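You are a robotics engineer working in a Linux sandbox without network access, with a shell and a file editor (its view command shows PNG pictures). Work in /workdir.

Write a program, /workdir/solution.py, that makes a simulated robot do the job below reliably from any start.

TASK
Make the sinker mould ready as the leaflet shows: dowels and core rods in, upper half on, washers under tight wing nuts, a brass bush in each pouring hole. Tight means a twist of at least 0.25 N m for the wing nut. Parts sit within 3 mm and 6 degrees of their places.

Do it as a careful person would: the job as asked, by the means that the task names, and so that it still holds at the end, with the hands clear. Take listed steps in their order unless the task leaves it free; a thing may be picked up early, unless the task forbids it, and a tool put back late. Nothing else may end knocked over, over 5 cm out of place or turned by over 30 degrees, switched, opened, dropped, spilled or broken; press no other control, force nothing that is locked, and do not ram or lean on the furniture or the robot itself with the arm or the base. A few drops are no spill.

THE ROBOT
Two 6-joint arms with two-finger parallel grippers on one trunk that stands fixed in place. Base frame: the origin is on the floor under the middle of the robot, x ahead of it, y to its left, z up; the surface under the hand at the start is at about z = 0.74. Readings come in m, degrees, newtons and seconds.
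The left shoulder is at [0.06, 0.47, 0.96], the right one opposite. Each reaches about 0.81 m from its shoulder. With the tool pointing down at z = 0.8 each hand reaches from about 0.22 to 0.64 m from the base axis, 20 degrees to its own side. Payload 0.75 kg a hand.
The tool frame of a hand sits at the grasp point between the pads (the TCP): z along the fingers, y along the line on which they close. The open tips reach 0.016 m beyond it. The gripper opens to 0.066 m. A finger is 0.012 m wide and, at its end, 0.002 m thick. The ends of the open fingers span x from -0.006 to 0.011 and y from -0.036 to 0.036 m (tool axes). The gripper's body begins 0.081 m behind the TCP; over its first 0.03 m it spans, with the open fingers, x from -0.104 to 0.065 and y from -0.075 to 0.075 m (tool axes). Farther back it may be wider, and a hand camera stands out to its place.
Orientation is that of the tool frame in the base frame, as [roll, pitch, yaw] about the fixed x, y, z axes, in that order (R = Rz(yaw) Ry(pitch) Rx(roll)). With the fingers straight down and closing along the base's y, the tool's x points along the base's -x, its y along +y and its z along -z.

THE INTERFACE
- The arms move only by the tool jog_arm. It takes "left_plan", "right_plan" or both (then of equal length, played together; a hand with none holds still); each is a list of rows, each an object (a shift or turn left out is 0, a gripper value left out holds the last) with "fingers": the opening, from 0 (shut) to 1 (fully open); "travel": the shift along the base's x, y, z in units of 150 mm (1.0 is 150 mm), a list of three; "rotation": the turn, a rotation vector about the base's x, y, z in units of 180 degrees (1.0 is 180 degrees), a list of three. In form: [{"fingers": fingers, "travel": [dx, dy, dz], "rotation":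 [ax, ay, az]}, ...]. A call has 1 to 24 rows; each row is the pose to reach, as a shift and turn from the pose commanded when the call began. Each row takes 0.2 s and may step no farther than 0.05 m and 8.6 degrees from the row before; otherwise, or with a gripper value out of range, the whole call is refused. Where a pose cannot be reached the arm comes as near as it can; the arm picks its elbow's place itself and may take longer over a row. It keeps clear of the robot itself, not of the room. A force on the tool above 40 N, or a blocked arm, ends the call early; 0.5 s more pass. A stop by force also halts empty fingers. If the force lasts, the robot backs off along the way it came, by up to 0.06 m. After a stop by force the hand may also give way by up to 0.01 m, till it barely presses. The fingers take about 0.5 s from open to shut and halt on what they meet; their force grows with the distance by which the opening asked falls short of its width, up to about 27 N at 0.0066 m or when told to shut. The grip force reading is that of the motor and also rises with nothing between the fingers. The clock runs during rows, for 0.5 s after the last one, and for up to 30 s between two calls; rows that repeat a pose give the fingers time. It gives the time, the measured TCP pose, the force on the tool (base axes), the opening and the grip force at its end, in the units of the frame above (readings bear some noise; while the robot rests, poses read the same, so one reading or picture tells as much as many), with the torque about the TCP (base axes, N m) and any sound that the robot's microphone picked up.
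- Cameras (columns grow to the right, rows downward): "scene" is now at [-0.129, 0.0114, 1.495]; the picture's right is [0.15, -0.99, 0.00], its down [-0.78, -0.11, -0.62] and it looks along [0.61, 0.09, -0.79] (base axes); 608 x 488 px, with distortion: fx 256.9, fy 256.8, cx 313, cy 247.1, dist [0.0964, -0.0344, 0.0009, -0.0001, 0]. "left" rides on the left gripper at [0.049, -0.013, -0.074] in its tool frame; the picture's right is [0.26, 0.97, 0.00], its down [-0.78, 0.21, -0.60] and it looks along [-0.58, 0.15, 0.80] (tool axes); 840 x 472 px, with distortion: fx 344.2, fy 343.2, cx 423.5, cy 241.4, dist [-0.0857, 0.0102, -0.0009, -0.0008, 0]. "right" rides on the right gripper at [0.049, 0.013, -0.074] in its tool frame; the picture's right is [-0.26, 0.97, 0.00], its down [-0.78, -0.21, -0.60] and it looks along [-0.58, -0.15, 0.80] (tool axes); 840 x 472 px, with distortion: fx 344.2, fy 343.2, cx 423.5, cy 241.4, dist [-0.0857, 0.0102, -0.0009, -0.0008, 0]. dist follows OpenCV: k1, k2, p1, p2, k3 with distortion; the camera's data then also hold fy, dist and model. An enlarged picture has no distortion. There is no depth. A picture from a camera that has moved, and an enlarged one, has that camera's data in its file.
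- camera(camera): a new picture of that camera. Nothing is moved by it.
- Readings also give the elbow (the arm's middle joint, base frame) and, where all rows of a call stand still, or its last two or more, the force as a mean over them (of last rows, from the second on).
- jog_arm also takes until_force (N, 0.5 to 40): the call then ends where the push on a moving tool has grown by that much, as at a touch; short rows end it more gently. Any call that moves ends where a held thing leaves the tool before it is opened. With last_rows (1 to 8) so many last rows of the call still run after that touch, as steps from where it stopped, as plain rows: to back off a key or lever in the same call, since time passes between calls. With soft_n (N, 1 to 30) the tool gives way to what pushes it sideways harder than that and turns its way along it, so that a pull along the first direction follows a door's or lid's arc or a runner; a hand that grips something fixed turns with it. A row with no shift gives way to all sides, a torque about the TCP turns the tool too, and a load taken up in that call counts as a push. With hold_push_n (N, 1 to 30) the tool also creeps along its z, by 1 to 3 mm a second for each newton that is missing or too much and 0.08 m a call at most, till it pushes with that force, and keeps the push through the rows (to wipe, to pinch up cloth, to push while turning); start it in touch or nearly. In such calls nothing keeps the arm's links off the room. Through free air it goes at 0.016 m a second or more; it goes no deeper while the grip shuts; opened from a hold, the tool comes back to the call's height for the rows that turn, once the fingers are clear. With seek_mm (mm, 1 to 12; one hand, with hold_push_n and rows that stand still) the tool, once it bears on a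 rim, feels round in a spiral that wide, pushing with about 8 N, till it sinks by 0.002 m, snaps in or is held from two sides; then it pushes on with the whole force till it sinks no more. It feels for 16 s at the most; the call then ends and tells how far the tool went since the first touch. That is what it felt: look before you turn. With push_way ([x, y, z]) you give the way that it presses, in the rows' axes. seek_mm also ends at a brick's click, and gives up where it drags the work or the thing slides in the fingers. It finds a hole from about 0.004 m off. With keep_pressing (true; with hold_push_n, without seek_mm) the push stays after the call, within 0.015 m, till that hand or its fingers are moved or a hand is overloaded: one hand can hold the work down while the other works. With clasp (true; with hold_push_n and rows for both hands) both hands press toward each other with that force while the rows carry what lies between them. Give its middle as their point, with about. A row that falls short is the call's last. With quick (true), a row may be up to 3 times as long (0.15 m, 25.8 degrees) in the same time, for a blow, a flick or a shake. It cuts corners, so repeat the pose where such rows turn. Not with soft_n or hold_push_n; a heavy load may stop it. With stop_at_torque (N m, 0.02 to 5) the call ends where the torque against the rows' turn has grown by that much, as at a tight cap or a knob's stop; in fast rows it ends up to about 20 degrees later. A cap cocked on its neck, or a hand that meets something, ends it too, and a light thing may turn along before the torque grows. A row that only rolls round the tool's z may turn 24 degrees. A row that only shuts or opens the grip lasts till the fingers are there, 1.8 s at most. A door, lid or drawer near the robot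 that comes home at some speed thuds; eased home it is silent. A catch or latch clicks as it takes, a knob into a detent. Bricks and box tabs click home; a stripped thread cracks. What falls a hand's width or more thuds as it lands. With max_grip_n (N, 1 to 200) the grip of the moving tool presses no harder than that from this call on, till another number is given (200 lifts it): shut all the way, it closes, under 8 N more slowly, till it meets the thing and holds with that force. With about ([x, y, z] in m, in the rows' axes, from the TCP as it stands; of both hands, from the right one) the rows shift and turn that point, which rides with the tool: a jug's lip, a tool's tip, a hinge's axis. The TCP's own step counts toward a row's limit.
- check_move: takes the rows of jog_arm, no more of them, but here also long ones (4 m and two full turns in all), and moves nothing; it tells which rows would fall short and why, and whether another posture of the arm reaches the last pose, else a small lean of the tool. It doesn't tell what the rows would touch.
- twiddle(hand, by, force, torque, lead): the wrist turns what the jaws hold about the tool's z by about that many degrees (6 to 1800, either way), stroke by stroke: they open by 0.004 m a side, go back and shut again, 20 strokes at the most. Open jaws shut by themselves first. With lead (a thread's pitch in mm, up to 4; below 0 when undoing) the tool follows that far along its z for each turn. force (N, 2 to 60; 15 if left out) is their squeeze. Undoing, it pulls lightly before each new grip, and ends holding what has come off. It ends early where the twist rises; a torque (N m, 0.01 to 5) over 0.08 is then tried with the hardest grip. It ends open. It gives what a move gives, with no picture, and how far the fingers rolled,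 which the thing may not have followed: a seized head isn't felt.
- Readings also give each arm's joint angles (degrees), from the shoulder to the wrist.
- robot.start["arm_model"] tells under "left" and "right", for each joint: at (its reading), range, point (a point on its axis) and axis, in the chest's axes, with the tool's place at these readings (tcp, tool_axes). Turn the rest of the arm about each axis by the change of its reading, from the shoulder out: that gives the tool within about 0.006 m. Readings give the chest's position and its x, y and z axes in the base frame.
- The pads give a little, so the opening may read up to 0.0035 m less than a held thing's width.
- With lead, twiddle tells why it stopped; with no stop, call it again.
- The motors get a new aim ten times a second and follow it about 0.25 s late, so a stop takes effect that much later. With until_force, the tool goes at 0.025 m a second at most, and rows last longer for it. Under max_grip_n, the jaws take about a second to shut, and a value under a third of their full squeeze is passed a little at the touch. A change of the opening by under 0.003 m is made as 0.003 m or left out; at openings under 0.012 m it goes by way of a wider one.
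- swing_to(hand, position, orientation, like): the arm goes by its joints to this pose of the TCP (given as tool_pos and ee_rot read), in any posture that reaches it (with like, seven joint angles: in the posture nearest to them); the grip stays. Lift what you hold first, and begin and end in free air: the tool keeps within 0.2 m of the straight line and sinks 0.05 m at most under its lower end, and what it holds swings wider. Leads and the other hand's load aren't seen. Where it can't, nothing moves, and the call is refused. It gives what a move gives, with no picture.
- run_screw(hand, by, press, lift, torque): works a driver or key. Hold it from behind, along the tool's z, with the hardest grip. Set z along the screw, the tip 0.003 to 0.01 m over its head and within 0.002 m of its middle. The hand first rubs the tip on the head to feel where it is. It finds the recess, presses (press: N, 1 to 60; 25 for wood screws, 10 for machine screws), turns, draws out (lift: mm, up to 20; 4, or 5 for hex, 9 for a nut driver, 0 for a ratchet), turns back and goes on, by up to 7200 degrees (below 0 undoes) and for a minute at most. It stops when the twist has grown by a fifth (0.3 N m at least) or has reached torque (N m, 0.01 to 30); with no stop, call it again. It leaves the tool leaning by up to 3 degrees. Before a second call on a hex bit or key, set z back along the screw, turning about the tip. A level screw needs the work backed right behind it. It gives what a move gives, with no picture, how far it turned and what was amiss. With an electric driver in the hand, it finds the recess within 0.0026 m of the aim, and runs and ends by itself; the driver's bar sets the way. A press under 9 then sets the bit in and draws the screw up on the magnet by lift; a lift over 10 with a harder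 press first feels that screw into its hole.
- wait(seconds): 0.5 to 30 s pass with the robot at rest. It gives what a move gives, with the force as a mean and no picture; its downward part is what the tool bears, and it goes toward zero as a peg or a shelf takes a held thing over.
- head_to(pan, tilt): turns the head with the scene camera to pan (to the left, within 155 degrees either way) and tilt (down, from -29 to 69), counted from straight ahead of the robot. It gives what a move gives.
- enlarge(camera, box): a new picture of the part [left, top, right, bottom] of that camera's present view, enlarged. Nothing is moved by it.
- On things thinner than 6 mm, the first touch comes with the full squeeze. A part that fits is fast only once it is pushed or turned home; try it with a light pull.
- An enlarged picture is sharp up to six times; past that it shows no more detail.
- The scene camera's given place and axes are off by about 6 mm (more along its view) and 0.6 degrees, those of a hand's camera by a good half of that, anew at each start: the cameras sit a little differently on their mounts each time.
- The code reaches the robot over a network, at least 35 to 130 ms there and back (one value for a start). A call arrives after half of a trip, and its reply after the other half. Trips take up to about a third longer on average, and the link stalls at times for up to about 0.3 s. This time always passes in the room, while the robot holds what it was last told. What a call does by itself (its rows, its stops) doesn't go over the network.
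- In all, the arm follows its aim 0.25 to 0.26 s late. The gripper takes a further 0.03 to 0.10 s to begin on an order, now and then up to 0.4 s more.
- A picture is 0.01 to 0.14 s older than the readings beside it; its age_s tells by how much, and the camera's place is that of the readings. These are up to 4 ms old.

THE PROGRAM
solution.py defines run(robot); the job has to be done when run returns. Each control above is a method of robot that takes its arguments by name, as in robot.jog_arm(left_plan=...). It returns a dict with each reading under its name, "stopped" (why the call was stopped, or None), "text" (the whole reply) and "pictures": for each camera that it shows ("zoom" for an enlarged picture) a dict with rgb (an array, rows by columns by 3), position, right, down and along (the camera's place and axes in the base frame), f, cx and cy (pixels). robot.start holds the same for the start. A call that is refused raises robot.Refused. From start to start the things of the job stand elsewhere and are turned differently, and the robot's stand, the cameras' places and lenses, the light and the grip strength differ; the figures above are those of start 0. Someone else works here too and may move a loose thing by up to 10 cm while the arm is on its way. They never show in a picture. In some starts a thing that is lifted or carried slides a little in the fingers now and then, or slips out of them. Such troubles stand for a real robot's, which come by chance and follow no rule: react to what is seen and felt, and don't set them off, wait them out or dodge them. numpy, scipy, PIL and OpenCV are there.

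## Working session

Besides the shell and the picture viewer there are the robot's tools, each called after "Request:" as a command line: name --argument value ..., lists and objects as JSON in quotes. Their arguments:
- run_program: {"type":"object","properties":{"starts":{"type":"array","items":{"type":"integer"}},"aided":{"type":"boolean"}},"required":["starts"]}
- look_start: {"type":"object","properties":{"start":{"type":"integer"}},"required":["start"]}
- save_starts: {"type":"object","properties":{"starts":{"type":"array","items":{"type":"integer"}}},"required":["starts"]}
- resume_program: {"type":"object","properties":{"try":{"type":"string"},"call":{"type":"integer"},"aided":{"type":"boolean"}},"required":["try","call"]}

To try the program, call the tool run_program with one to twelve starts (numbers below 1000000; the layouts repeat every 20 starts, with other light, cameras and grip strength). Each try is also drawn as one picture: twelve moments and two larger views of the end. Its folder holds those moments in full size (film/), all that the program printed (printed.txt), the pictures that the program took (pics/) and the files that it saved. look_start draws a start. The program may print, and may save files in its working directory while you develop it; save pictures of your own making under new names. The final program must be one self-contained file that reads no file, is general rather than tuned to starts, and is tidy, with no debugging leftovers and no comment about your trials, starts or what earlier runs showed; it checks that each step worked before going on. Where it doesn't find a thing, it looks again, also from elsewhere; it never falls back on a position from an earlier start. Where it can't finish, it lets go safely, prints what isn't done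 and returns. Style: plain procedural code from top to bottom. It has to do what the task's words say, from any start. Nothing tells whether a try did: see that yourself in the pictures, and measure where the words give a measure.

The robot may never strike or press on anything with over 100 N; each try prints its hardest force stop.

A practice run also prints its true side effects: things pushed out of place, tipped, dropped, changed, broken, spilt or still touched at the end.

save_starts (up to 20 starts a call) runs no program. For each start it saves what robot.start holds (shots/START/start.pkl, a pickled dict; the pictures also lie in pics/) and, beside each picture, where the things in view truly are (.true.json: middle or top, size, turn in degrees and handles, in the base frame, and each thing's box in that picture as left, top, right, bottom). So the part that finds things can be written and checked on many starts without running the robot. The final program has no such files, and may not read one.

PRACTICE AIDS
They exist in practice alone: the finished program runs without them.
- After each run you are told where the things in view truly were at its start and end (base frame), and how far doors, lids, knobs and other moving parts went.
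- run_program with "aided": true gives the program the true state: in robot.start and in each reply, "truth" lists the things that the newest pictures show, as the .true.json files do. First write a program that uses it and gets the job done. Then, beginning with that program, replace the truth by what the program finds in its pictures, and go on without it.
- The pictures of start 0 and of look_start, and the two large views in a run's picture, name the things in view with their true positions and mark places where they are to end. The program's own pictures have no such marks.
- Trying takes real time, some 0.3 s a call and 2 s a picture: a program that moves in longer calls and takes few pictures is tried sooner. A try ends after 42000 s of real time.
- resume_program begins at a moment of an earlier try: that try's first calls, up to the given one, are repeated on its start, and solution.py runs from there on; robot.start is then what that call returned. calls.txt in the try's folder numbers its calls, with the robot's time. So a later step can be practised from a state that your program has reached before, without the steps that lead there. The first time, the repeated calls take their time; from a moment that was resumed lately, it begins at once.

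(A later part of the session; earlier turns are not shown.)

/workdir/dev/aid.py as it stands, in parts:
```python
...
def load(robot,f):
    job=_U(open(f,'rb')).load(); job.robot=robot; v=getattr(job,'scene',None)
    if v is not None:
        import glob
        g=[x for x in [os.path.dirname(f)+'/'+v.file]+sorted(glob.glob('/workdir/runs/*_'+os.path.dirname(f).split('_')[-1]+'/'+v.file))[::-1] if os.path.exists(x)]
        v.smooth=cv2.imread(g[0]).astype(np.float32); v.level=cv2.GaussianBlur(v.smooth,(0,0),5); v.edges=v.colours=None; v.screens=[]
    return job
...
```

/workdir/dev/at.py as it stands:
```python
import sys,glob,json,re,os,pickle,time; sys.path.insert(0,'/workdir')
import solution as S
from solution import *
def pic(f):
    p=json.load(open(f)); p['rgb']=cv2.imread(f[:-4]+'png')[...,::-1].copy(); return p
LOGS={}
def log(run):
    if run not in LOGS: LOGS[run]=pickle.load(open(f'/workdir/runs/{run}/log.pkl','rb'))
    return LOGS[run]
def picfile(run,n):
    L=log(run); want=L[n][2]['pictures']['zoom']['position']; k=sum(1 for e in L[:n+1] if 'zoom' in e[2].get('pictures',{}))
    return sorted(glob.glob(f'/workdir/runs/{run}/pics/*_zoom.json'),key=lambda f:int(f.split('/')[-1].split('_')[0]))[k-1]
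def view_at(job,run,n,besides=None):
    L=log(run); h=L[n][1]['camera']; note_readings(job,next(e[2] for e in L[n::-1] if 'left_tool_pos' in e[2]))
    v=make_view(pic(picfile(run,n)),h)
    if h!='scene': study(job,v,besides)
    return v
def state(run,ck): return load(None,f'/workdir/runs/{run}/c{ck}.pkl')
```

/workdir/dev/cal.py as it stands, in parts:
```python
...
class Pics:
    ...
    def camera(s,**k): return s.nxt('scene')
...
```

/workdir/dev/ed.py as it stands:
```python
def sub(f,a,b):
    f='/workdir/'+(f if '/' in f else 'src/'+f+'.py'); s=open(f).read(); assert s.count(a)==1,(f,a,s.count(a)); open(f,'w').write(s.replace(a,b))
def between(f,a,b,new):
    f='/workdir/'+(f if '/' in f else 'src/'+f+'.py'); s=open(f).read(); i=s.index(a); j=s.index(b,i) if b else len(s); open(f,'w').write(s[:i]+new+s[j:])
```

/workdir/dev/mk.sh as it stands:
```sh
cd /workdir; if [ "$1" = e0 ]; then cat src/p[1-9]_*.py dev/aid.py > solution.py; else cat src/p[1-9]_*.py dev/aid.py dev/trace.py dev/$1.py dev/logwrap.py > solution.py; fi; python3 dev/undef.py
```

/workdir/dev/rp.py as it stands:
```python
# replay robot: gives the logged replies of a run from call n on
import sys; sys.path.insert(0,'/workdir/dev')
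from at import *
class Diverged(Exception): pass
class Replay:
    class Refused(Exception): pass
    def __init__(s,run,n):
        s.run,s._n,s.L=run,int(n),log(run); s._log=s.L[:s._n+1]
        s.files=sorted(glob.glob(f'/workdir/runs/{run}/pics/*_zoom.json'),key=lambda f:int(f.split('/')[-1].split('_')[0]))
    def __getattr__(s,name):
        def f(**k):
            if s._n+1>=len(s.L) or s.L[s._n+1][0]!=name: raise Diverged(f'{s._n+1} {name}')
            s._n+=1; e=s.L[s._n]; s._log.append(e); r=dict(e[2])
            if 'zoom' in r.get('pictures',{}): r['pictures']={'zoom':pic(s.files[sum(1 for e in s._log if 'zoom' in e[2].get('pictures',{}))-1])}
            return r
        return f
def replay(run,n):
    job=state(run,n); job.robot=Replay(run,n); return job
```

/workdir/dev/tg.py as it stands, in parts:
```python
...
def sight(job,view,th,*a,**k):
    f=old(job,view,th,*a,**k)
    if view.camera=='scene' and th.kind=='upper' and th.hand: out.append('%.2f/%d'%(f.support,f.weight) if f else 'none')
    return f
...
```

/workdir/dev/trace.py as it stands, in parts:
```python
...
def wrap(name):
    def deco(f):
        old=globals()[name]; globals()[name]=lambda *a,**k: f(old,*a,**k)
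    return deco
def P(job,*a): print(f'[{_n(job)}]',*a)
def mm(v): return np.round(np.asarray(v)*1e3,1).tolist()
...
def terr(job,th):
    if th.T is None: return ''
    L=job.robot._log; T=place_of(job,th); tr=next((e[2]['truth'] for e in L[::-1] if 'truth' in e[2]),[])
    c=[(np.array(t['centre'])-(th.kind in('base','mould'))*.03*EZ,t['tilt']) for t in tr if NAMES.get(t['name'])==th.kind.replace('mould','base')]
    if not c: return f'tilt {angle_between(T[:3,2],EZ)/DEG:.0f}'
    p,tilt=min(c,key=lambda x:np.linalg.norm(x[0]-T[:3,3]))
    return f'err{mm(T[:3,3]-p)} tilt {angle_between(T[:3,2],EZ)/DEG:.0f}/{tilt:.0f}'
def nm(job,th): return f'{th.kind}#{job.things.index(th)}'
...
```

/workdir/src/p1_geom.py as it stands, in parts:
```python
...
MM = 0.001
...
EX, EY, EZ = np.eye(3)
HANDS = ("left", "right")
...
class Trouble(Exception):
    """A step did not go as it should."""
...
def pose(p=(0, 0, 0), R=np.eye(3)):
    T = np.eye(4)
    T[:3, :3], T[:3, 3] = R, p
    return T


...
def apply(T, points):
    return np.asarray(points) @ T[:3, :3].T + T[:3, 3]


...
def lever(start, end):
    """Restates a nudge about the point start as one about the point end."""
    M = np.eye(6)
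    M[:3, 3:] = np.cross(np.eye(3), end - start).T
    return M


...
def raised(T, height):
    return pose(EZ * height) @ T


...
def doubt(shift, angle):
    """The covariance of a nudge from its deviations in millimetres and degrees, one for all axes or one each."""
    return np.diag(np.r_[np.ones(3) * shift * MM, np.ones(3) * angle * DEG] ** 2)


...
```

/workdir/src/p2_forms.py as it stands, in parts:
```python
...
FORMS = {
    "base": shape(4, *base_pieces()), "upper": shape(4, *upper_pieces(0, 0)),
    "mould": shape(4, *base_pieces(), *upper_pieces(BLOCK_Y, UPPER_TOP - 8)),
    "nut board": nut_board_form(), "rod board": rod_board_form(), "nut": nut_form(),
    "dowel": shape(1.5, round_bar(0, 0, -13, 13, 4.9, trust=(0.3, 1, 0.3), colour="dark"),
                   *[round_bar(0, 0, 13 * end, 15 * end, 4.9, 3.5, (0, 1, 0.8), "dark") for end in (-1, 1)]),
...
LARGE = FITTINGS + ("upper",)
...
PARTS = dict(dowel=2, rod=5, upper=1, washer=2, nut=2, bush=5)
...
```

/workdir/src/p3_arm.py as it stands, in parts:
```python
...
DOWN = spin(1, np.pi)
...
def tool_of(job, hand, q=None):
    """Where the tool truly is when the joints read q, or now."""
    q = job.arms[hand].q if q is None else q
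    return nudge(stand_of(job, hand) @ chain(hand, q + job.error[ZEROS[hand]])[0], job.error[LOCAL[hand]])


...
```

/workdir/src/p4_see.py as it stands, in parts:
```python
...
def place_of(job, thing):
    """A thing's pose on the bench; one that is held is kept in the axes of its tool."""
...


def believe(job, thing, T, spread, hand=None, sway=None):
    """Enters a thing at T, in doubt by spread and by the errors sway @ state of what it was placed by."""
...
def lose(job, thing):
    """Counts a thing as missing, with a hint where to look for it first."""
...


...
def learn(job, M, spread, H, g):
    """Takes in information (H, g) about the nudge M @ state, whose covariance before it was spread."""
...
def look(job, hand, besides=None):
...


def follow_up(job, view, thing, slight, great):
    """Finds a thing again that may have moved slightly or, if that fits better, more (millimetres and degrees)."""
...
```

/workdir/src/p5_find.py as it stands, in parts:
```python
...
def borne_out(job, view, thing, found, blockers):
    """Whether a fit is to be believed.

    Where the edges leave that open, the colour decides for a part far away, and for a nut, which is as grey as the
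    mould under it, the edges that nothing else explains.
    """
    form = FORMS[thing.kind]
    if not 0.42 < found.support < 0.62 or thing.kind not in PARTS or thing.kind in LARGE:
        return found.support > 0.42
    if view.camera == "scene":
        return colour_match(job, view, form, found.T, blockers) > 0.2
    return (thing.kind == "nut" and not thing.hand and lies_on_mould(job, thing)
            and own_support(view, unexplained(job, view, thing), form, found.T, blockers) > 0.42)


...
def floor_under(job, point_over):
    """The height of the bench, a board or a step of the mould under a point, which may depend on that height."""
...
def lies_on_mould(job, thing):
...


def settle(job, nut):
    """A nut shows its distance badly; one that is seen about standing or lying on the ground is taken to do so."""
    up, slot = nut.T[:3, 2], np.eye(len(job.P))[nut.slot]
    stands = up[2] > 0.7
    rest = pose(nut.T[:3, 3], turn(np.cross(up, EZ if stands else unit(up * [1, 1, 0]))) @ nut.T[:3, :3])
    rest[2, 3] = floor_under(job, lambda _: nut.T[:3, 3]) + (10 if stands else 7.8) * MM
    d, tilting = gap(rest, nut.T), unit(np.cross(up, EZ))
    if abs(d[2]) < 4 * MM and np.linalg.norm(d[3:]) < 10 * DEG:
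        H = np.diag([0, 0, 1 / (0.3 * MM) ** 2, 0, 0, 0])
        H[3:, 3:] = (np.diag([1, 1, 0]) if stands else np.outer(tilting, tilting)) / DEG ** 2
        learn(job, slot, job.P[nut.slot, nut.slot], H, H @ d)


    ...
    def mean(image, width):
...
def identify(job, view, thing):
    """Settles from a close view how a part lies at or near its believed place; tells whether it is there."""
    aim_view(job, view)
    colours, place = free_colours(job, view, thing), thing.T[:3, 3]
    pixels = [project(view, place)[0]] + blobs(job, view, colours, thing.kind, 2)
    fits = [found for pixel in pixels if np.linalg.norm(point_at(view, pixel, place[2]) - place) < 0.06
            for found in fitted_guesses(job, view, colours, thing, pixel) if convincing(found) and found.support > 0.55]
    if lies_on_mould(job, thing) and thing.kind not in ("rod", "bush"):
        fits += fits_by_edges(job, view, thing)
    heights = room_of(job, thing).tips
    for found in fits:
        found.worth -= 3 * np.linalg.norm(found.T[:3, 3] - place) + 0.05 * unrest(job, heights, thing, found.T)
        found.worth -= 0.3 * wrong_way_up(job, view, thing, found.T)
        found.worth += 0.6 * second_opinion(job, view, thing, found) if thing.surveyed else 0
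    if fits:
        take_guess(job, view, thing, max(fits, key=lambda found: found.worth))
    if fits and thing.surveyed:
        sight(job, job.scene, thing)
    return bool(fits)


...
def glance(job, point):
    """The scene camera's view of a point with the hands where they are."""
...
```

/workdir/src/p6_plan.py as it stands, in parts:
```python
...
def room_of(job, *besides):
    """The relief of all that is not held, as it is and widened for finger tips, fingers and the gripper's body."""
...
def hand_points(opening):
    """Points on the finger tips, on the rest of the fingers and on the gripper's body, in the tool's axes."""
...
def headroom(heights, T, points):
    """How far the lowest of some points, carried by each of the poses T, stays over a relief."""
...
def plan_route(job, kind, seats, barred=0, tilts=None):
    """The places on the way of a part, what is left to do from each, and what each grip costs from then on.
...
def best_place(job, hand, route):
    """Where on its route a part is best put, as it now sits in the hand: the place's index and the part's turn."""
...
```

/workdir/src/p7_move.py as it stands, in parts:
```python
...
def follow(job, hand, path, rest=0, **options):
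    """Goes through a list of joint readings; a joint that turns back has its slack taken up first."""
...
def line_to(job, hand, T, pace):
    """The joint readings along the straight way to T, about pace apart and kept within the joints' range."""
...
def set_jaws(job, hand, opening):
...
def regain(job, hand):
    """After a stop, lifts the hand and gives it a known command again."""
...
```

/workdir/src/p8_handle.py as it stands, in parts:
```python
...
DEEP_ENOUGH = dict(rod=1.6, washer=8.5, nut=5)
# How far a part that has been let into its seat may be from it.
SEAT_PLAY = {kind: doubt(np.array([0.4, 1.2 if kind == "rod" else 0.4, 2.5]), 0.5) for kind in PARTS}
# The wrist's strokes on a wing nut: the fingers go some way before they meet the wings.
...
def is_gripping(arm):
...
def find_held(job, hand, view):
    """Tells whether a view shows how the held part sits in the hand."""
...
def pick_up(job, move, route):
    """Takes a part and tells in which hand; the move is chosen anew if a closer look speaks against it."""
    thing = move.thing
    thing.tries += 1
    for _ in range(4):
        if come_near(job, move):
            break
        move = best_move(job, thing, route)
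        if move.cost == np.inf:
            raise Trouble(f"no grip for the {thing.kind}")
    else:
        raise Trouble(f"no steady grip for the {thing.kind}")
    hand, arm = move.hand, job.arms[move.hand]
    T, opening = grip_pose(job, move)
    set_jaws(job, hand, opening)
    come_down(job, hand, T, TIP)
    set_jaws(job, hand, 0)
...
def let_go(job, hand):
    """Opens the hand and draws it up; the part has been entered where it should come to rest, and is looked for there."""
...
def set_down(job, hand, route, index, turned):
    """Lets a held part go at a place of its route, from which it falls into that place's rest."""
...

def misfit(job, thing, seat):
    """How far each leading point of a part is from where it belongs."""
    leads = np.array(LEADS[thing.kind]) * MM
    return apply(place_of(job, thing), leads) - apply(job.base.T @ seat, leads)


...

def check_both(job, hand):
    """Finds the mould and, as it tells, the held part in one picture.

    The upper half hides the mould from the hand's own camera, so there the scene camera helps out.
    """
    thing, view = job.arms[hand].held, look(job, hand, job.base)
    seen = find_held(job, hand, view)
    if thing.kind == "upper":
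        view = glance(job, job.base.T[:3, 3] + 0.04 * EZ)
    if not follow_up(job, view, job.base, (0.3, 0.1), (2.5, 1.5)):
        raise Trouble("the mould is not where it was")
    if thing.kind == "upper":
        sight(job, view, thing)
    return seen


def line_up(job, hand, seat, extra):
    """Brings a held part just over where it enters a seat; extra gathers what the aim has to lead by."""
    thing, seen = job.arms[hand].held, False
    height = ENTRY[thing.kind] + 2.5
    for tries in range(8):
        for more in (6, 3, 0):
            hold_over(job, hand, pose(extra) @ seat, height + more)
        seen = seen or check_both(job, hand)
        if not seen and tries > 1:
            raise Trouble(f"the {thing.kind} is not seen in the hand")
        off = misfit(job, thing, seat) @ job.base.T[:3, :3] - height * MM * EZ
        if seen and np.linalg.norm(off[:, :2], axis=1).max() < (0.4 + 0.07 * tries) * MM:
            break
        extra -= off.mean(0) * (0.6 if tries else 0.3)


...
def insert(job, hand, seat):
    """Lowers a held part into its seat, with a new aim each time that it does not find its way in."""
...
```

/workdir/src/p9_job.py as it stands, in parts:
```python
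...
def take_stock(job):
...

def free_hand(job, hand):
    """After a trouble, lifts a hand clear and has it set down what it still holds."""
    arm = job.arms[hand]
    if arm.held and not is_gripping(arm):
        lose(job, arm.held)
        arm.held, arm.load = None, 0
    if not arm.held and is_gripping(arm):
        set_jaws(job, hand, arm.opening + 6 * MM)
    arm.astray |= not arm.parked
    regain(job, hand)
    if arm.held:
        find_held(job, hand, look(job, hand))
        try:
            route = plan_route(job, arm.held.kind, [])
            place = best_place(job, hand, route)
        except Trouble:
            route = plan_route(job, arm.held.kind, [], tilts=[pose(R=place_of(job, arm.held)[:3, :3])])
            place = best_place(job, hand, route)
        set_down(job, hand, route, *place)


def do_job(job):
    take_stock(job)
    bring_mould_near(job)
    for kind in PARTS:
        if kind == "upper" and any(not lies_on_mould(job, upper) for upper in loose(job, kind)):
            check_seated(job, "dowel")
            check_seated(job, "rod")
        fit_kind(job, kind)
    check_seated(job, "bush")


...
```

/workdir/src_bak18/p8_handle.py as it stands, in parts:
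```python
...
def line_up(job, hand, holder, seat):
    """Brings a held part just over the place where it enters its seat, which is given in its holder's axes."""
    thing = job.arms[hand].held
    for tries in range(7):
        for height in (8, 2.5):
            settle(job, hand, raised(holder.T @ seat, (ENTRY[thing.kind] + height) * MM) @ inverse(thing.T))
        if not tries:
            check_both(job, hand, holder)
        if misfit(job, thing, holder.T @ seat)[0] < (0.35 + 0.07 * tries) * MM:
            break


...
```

```bash
cd /workdir; python3 - <<'E'
import sys; sys.path.insert(0,'dev')
from ed import *
sub('p5_find','''    mould under it, the edges that nothing else explains.
    """
    form = FORMS[thing.kind]
    if not 0.42 < found.support < 0.62 or thing.kind not in PARTS or thing.kind in LARGE:
        return found.support > 0.42
''','''    mould under it, the edges that nothing else explains. The upper half has to fit well, since much of its outline
    also fits one hole farther on.
    """
    form = FORMS[thing.kind]
    if not 0.42 < found.support < 0.62 or thing.kind not in PARTS or thing.kind in LARGE:
        return found.support > (0.68 if thing.kind == "upper" else 0.42)
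''')
sub('p5_find','''def settle(job, nut):''','''def keep_above_ground(job, thing):
    """A small part shows its distance badly; one that is seen sunk into the bench or a board is taken to rest on it."""
    points = apply(thing.T, FORMS[thing.kind].point)
    lowest = points[points[:, 2].argmin()]
    sunk = min(floor_under(job, lambda _: point) for point in (lowest, thing.T[:3, 3])) - lowest[2]
    if sunk > MM and not lies_on_mould(job, thing):
        rise = lever(thing.T[:3, 3], lowest)[2] / (0.5 * MM)
        learn(job, np.eye(len(job.P))[thing.slot], job.P[thing.slot, thing.slot], np.outer(rise, rise), rise * sunk / (0.5 * MM))


def settle(job, nut):''')
sub('p5_find','''    if fits and thing.surveyed:
        sight(job, job.scene, thing)
    return bool(fits)
''','''        if thing.surveyed:
            sight(job, job.scene, thing)
        keep_above_ground(job, thing)
    return bool(fits)
''')
between('p8_handle','def check_both','def line_up','''def check_both(job, hand):
    """Finds the mould and, as it tells, the held part in one picture.

    The scene camera helps out where the upper half or the fingers hide the mould from the hand's own camera.
    """
    thing, view = job.arms[hand].held, look(job, hand, job.base)
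    seen = find_held(job, hand, view)
    if thing.kind == "upper" or not follow_up(job, view, job.base, (0.3, 0.1), (2.5, 1.5)):
        view = glance(job, job.base.T[:3, 3] + 0.04 * EZ)
        if not follow_up(job, view, job.base, (0.3, 0.1), (2.5, 1.5)):
            raise Trouble("the mould is not where it was")
    found = thing.kind == "upper" and sight(job, view, thing)
    if found and not found.good:
        raise Trouble("the upper half is not where it was in the hand")
    return seen


''')
sub('p8_handle','''        extra -= off.mean(0) * (0.6 if tries else 0.3)
''','''        extra[:] = np.clip(extra - off.mean(0) * (0.6 if tries else 0.3), -MOST_LEAD, MOST_LEAD)
''')
sub('p8_handle','''# How far a part that has been let into its seat may be from it.
''','''# How far the aim may lead a part that does not follow it.
MOST_LEAD = 6 * MM
# How far a part that has been let into its seat may be from it.
''')
sub('p8_handle','''def misfit(job, thing, seat):''','''def lay_down(job, hand):
    """Lowers a held part onto whatever is under it and lets go there."""
    thing, T = job.arms[hand].held, tool_of(job, hand)
    points = np.vstack([apply(thing.T, FORMS[thing.kind].point), *hand_points(job.arms[hand].opening)])
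    follow(job, hand, line_to(job, hand, raised(T, -headroom(room_of(job).tips, T[None], points)[0]), 7 * MM), rest=1)
    believe(job, thing, place_of(job, thing), doubt(3, 6))
    let_go(job, hand)


def misfit(job, thing, seat):''')
between('p9_job','def free_hand','def do_job','''def free_hand(job, hand, tries):
    """After a trouble, lifts a hand clear and has it put down what it still holds, less fussily with each try."""
    arm = job.arms[hand]
    if arm.held and not is_gripping(arm):
        lose(job, arm.held)
        arm.held, arm.load = None, 0
    if not arm.held and is_gripping(arm):
        set_jaws(job, hand, arm.opening + 6 * MM)
    arm.astray |= not arm.parked
    regain(job, hand)
    if arm.held:
        find_held(job, hand, look(job, hand))
        if tries > 3:
            lay_down(job, hand)
        else:
            route = plan_route(job, arm.held.kind, [], tilts=[pose(R=place_of(job, arm.held)[:3, :3])] if tries % 2 else None)
            set_down(job, hand, route, *best_place(job, hand, route))


''')
sub('p9_job','''    for _ in range(4):
        try:
            for hand in HANDS:
                free_hand(job, hand)
''','''    for tries in range(7):
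        try:
            for hand in HANDS:
                free_hand(job, hand, tries)
''')
E
bash dev/mk.sh e0; sed -n '/^def identify/,/^def scene_picture/p' src/p5_find.py
```

```text
def identify(job, view, thing):
    """Settles from a close view how a part lies at or near its believed place; tells whether it is there."""
    aim_view(job, view)
    colours, place = free_colours(job, view, thing), thing.T[:3, 3]
    pixels = [project(view, place)[0]] + blobs(job, view, colours, thing.kind, 2)
    fits = [found for pixel in pixels if np.linalg.norm(point_at(view, pixel, place[2]) - place) < 0.06
            for found in fitted_guesses(job, view, colours, thing, pixel) if convincing(found) and found.support > 0.55]
    if lies_on_mould(job, thing) and thing.kind not in ("rod", "bush"):
        fits += fits_by_edges(job, view, thing)
    heights = room_of(job, thing).tips
    for found in fits:
        found.worth -= 3 * np.linalg.norm(found.T[:3, 3] - place) + 0.05 * unrest(job, heights, thing, found.T)
        found.worth -= 0.3 * wrong_way_up(job, view, thing, found.T)
        found.worth += 0.6 * second_opinion(job, view, thing, found) if thing.surveyed else 0
    if fits:
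        take_guess(job, view, thing, max(fits, key=lambda found: found.worth))
        if thing.surveyed:
            sight(job, job.scene, thing)
        keep_above_ground(job, thing)
    return bool(fits)


def scene_picture(job, point):
```

```bash
cd /workdir; cat > dev/mv.py <<'E'
import pickle,glob,numpy as np,collections,sys
# things that jump in the truth while no finger is near
for f in sorted(glob.glob('runs/%s_start*/log.pkl'%sys.argv[1])):
    L=pickle.load(open(f,'rb')); last={}; out=[]
    for n,e in enumerate(L):
        for t in e[2].get('truth',[]):
            if t['name'] in('sinker mould base','upper mould half') or 'board' in t['name'] or 'tray' in t['name']:
                k=t['name']; c=np.array(t['centre'])
                if k in last:
                    n0,c0=last[k]
                    gripped=any(x[2].get(h+'_finger_force',0)>10 and .045<x[2][h+'_opening']<.056 for x in L[n0:n+1] for h in('left','right'))
                    if np.linalg.norm(c-c0)>.004 and not gripped and np.linalg.norm(c-c0)<.12: out.append((k[:12],n0,n,int(np.linalg.norm(c-c0)*1e3)))
                last[k]=(n,c)
    if out: print(f.split('/')[1],out[:8])
E
python3 dev/mv.py "04[1-4]"; python3 - <<'E'
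import pickle
L=pickle.load(open('/workdir/runs/044_start183/log.pkl','rb'))
print({t['name'] for e in L for t in e[2].get('truth',[])})
E
```

```text
041_start120 [('sinker mould', 779, 780, 5), ('upper mould ', 779, 780, 6), ('sinker mould', 780, 781, 4), ('upper mould ', 780, 781, 4)]
041_start130 [('sinker mould', 974, 975, 13), ('upper mould ', 974, 975, 11)]
044_start183 [('upper mould ', 146, 147, 15), ('upper mould ', 531, 532, 51)]
{'core rod', 'sinker mould base', 'brass sprue bush', 'upper mould half', 'thick washer', 'steel dowel'}
```

```bash
cd /workdir; cat >> dev/trace.py <<'E'
@wrap('keep_above_ground')
def _(old,job,th):
    T=th.T; old(job,th)
    if th.T is not T: P(job,'  raised',nm(job,th),mm((th.T-T)[:3,3]),terr(job,th))
@wrap('lay_down')
def _(old,job,hand): P(job,'!LAY DOWN'); old(job,hand)
@wrap('push_aside')
def _(old,job,th): P(job,'PUSH',nm(job,th)); old(job,th)
E
cat > dev/tk.py <<'E'
from rp import *
job=replay('044_start183',230+0) if 0 else None
import os
print(sorted(int(f[1:-4]) for f in os.listdir('/workdir/runs/044_start183') if f[0]=='c' and f.endswith('.pkl'))[:8])
job=replay('044_start183',1)
old=S.keep_above_ground
def k(job,th):
    T=th.T; old(job,th)
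    if th.T is not T: print(job.robot._n,th.kind,(T[:3,3]*1e3).round(1),((th.T-T)[:3,3]*1e3).round(1),th.T[2,:3].round(2))
S.keep_above_ground=k
try: take_stock(job)
except Diverged as e: print(e)
E
cd dev; python3 tk.py; cd ..; cat dev/mocks.sh
```

```text
[1, 74, 92, 110, 122, 134, 166, 194]
cd /workdir/dev; (python3 mock.py 0 3 1 22 24 25 26 27 28 9 2>&1 | cut -c1-330 > /tmp/m1 & python3 mock.py 10 11 32 33 34 15 36 37 18 39 2>&1 | cut -c1-330 > /tmp/m2; wait); cat /tmp/m1 /tmp/m2 | grep -v "mould is ready" | sed -E 's/ cpu [0-9]+ sim [0-9]+//; s/([a-z][lr])[0-9]+\([0-9]+\/([0-9]+)\)/\1\2/g'Traceback (most recent call last):
  File "/workdir/dev/tk.py", line 11, in <module>
    try: take_stock(job)
         ~~~~~~~~~~^^^^^
  File "/workdir/solution.py", line 2500, in take_stock
    survey(job)
    ~~~~~~^^^^^
  File "/workdir/solution.py", line 2386, in survey
    view = job.scene = scene_view(job)
                       ~~~~~~~~~~^^^^^
  File "/workdir/solution.py", line 1200, in scene_view
    cv2.warpAffine(tile["rgb"], warp, image.shape[1::-1], image, cv2.INTER_LINEAR, cv2.BORDER_TRANSPARENT)
                   ~~~~^^^^^^^
KeyError: 'rgb'
```

```bash
cd /workdir; python3 - <<'E'
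import sys; sys.path.insert(0,'dev')
from ed import *
sub('dev/rp.py',"            return r\n","""            elif name=='camera':
                c=k['camera']; fs=sorted(glob.glob(f'/workdir/runs/{s.run}/pics/*_{c}.json'),key=lambda f:int(f.split('/')[-1].split('_')[0]))
                r['pictures']={c:pic(fs[-1])}
            return r
""")
E
cd dev; python3 tk.py; cd ..; time bash dev/mocks.sh
```

```text
[1, 74, 92, 110, 122, 134, 166, 194]
49 dowel [ 669.8 -291.9  736.1] [-7.3  3.1  9.4] [-0.01  0.99 -0.11]
Still running in the background as job /tmp/bash_jobs.1000/88791f8c78ee (pid 16040).
```

```bash
cd /workdir; cat /tmp/bash_jobs.1000/88791f8c78ee/stdout | tail -32 | cut -c1-250; grep -c "mould is ready" /tmp/m1 /tmp/m2; bash dev/mk.sh e6; cp -r src src_bak45
```

```text
[1, 74, 92, 110, 122, 134, 166, 194]
49 dowel [ 669.8 -291.9  736.1] [-7.3  3.1  9.4] [-0.01  0.99 -0.11]
0 [293.  36.] 90 D D dr0 dr1 rl1 rl1 rl1 rl1 rl1 ur0 wr1 wr4 nr31 nr0 nr32 nl0 bl0 bl0 bl1 bl4 bl10 bl5
3 [382.  44.] -90 D D dr4 dr12 dl5 rl0 rl0 rl0 rl1 rl6 rl1 ur3 wr1 wr7 wl1 nr31 nl0 nr33 nr2 bl0 bl0 bl0 bl4 bl10 bl5
1 [432.  33.] 66 bl1 D D D D D D dr0 dr5 rl1 rl1 rl1 rl12 rl1 rl13 rl2 ur5 wr1 wr8 wl1 nr32 nl1 nr41 nr2 bl0 bl0 bl4 bl6 bl9 bl4
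22 [344.  86.] 90 D D D dr0 dr4 rl1 rl1 rl1 rl1 rl5 rl0 ur9 ur2 wr1 wr8 wl3 nr31 nl1 nr41 nl1 bl0 bl0 bl0 bl9 bl4 bl14 bl5
24 [402. -13.] 86 rl0 D D D D dr0 dr13 dr5 rl0 rl1 rl2 rl4 rl19 rl11 rr2 ur2 wr1 wr5 nr32 nr0 nr38 nl0 bl0 bl0 bl1 bl4 bl4
25 [387.  54.] 89 D D dr0 dr3 rl0 rl1 rl1 rl1 rl3 ur5 wr1 wr10 nr31 nl0 nr32 nr1 bl0 bl0 bl0 bl0 bl8
26 [420.  28.] 45 D D dr0 dr5 rl1 rl1 rl1 rl1 rl2 ur7 wr1 wr7 wl1 nr1 nr32 nl1 bl0 bl0 bl0 bl8 bl10 bl4
27 [413.  24.] 44 rl0 D D D dr0 dr5 rl1 rl1 rl1 rl1 rl7 rl1 ur7 ur1 wr1 wr7 wl1 nr32 nr1 nr36 nl1 bl0 bl0 bl0 bl0 bl0
28 [351. -12.] -118 D dr0 dr2 rl0 rl0 rl1 rl1 rl3 ur0 wr1 wr4 nr31 nr0 nr37 nl1 bl0 bl0 bl1 bl1 bl2
9 [361.  26.] -136 D D D dr0 dr2 rl0 rl0 rl1 rl1 rl1 ur1 wr1 wr6 wl1 nr34 nr0 nr36 nl1 bl0 bl0 bl0 bl0 bl1
10 [346.  -6.] 90 D D D D D dr0 dr1 rl1 rl1 rl1 rl2 rl6 ur0 wr1 wr3 nr31 nr0 nr32 nl0 bl0 bl0 bl1 bl5 bl5
11 [367.  -1.] -96 rl0 D D dr0 dr2 rl0 rl0 rl0 rl2 Sr rl3 ur1 wr1 wr5 nr31 nr0 nr42 nl0 bl0 bl0 bl5 bl13 bl5 bl14 bl4
32 [353.  -2.] 90 D D D D D dr0 dr1 rl1 rl1 rl1 rl2 rl6 ur0 wr1 wr4 nr32 nr0 nr32 nl0 bl0 bl0 bl0 bl1 bl7
33 [353.  -6.] -92 D D D D dr0 dr2 rl0 rl0 rl0 rl1 rl4 ur0 wr1 wr4 nr31 nr0 nr32 nl0 bl0 bl0 bl0 bl7 bl14 bl5
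34 [395. -20.] 63 D D dr0 dr1 rl1 rl1 rl1 rl2 rl4 ur0 wr1 wr5 nr32 nr0 nr35 nl1 bl0 bl0 bl1 bl1 bl4
15 [305.  33.] 93 D D dr0 dr1 rl1 rl1 rl1 rl1 rl2 ur0 wr1 wr5 nr31 nr0 nr32 nl1 bl0 bl0 bl0 bl0 bl10 br5
36 [379.  14.] -91 D D D D dr0 dr8 rl0 rl0 rl0 rl1 rl5 ur1 wr1 wr7 nr31 nl0 nr32 nr1 bl0 bl0 bl0 bl1 bl2
37 [293.  26.] 91 D D D dr0 dr1 rl1 rl1 rl1 rl1 rl7 ur0 wr1 wr4 nr32 nr0 nr45 nl0 bl0 bl0 bl0 bl0 bl10 br5
18 [356. -16.] -126 D D dr5 dr5 rl0 rl0 rl5 rl6 rl1 rl7 ur10 ur0 wr1 wr4 nr31 nr0 nr33 nl2 bl0 bl0 bl1 bl1 bl1
39 [316.  -5.] 80 D D D D dr0 dr1 rl1 rl1 rl1 rl1 rl2 ur0 wr1 wr4 nr32 nr0 nr32 nl1 bl0 bl0 bl1 bl8 bl10 br5
/tmp/m1:10
/tmp/m2:10
```

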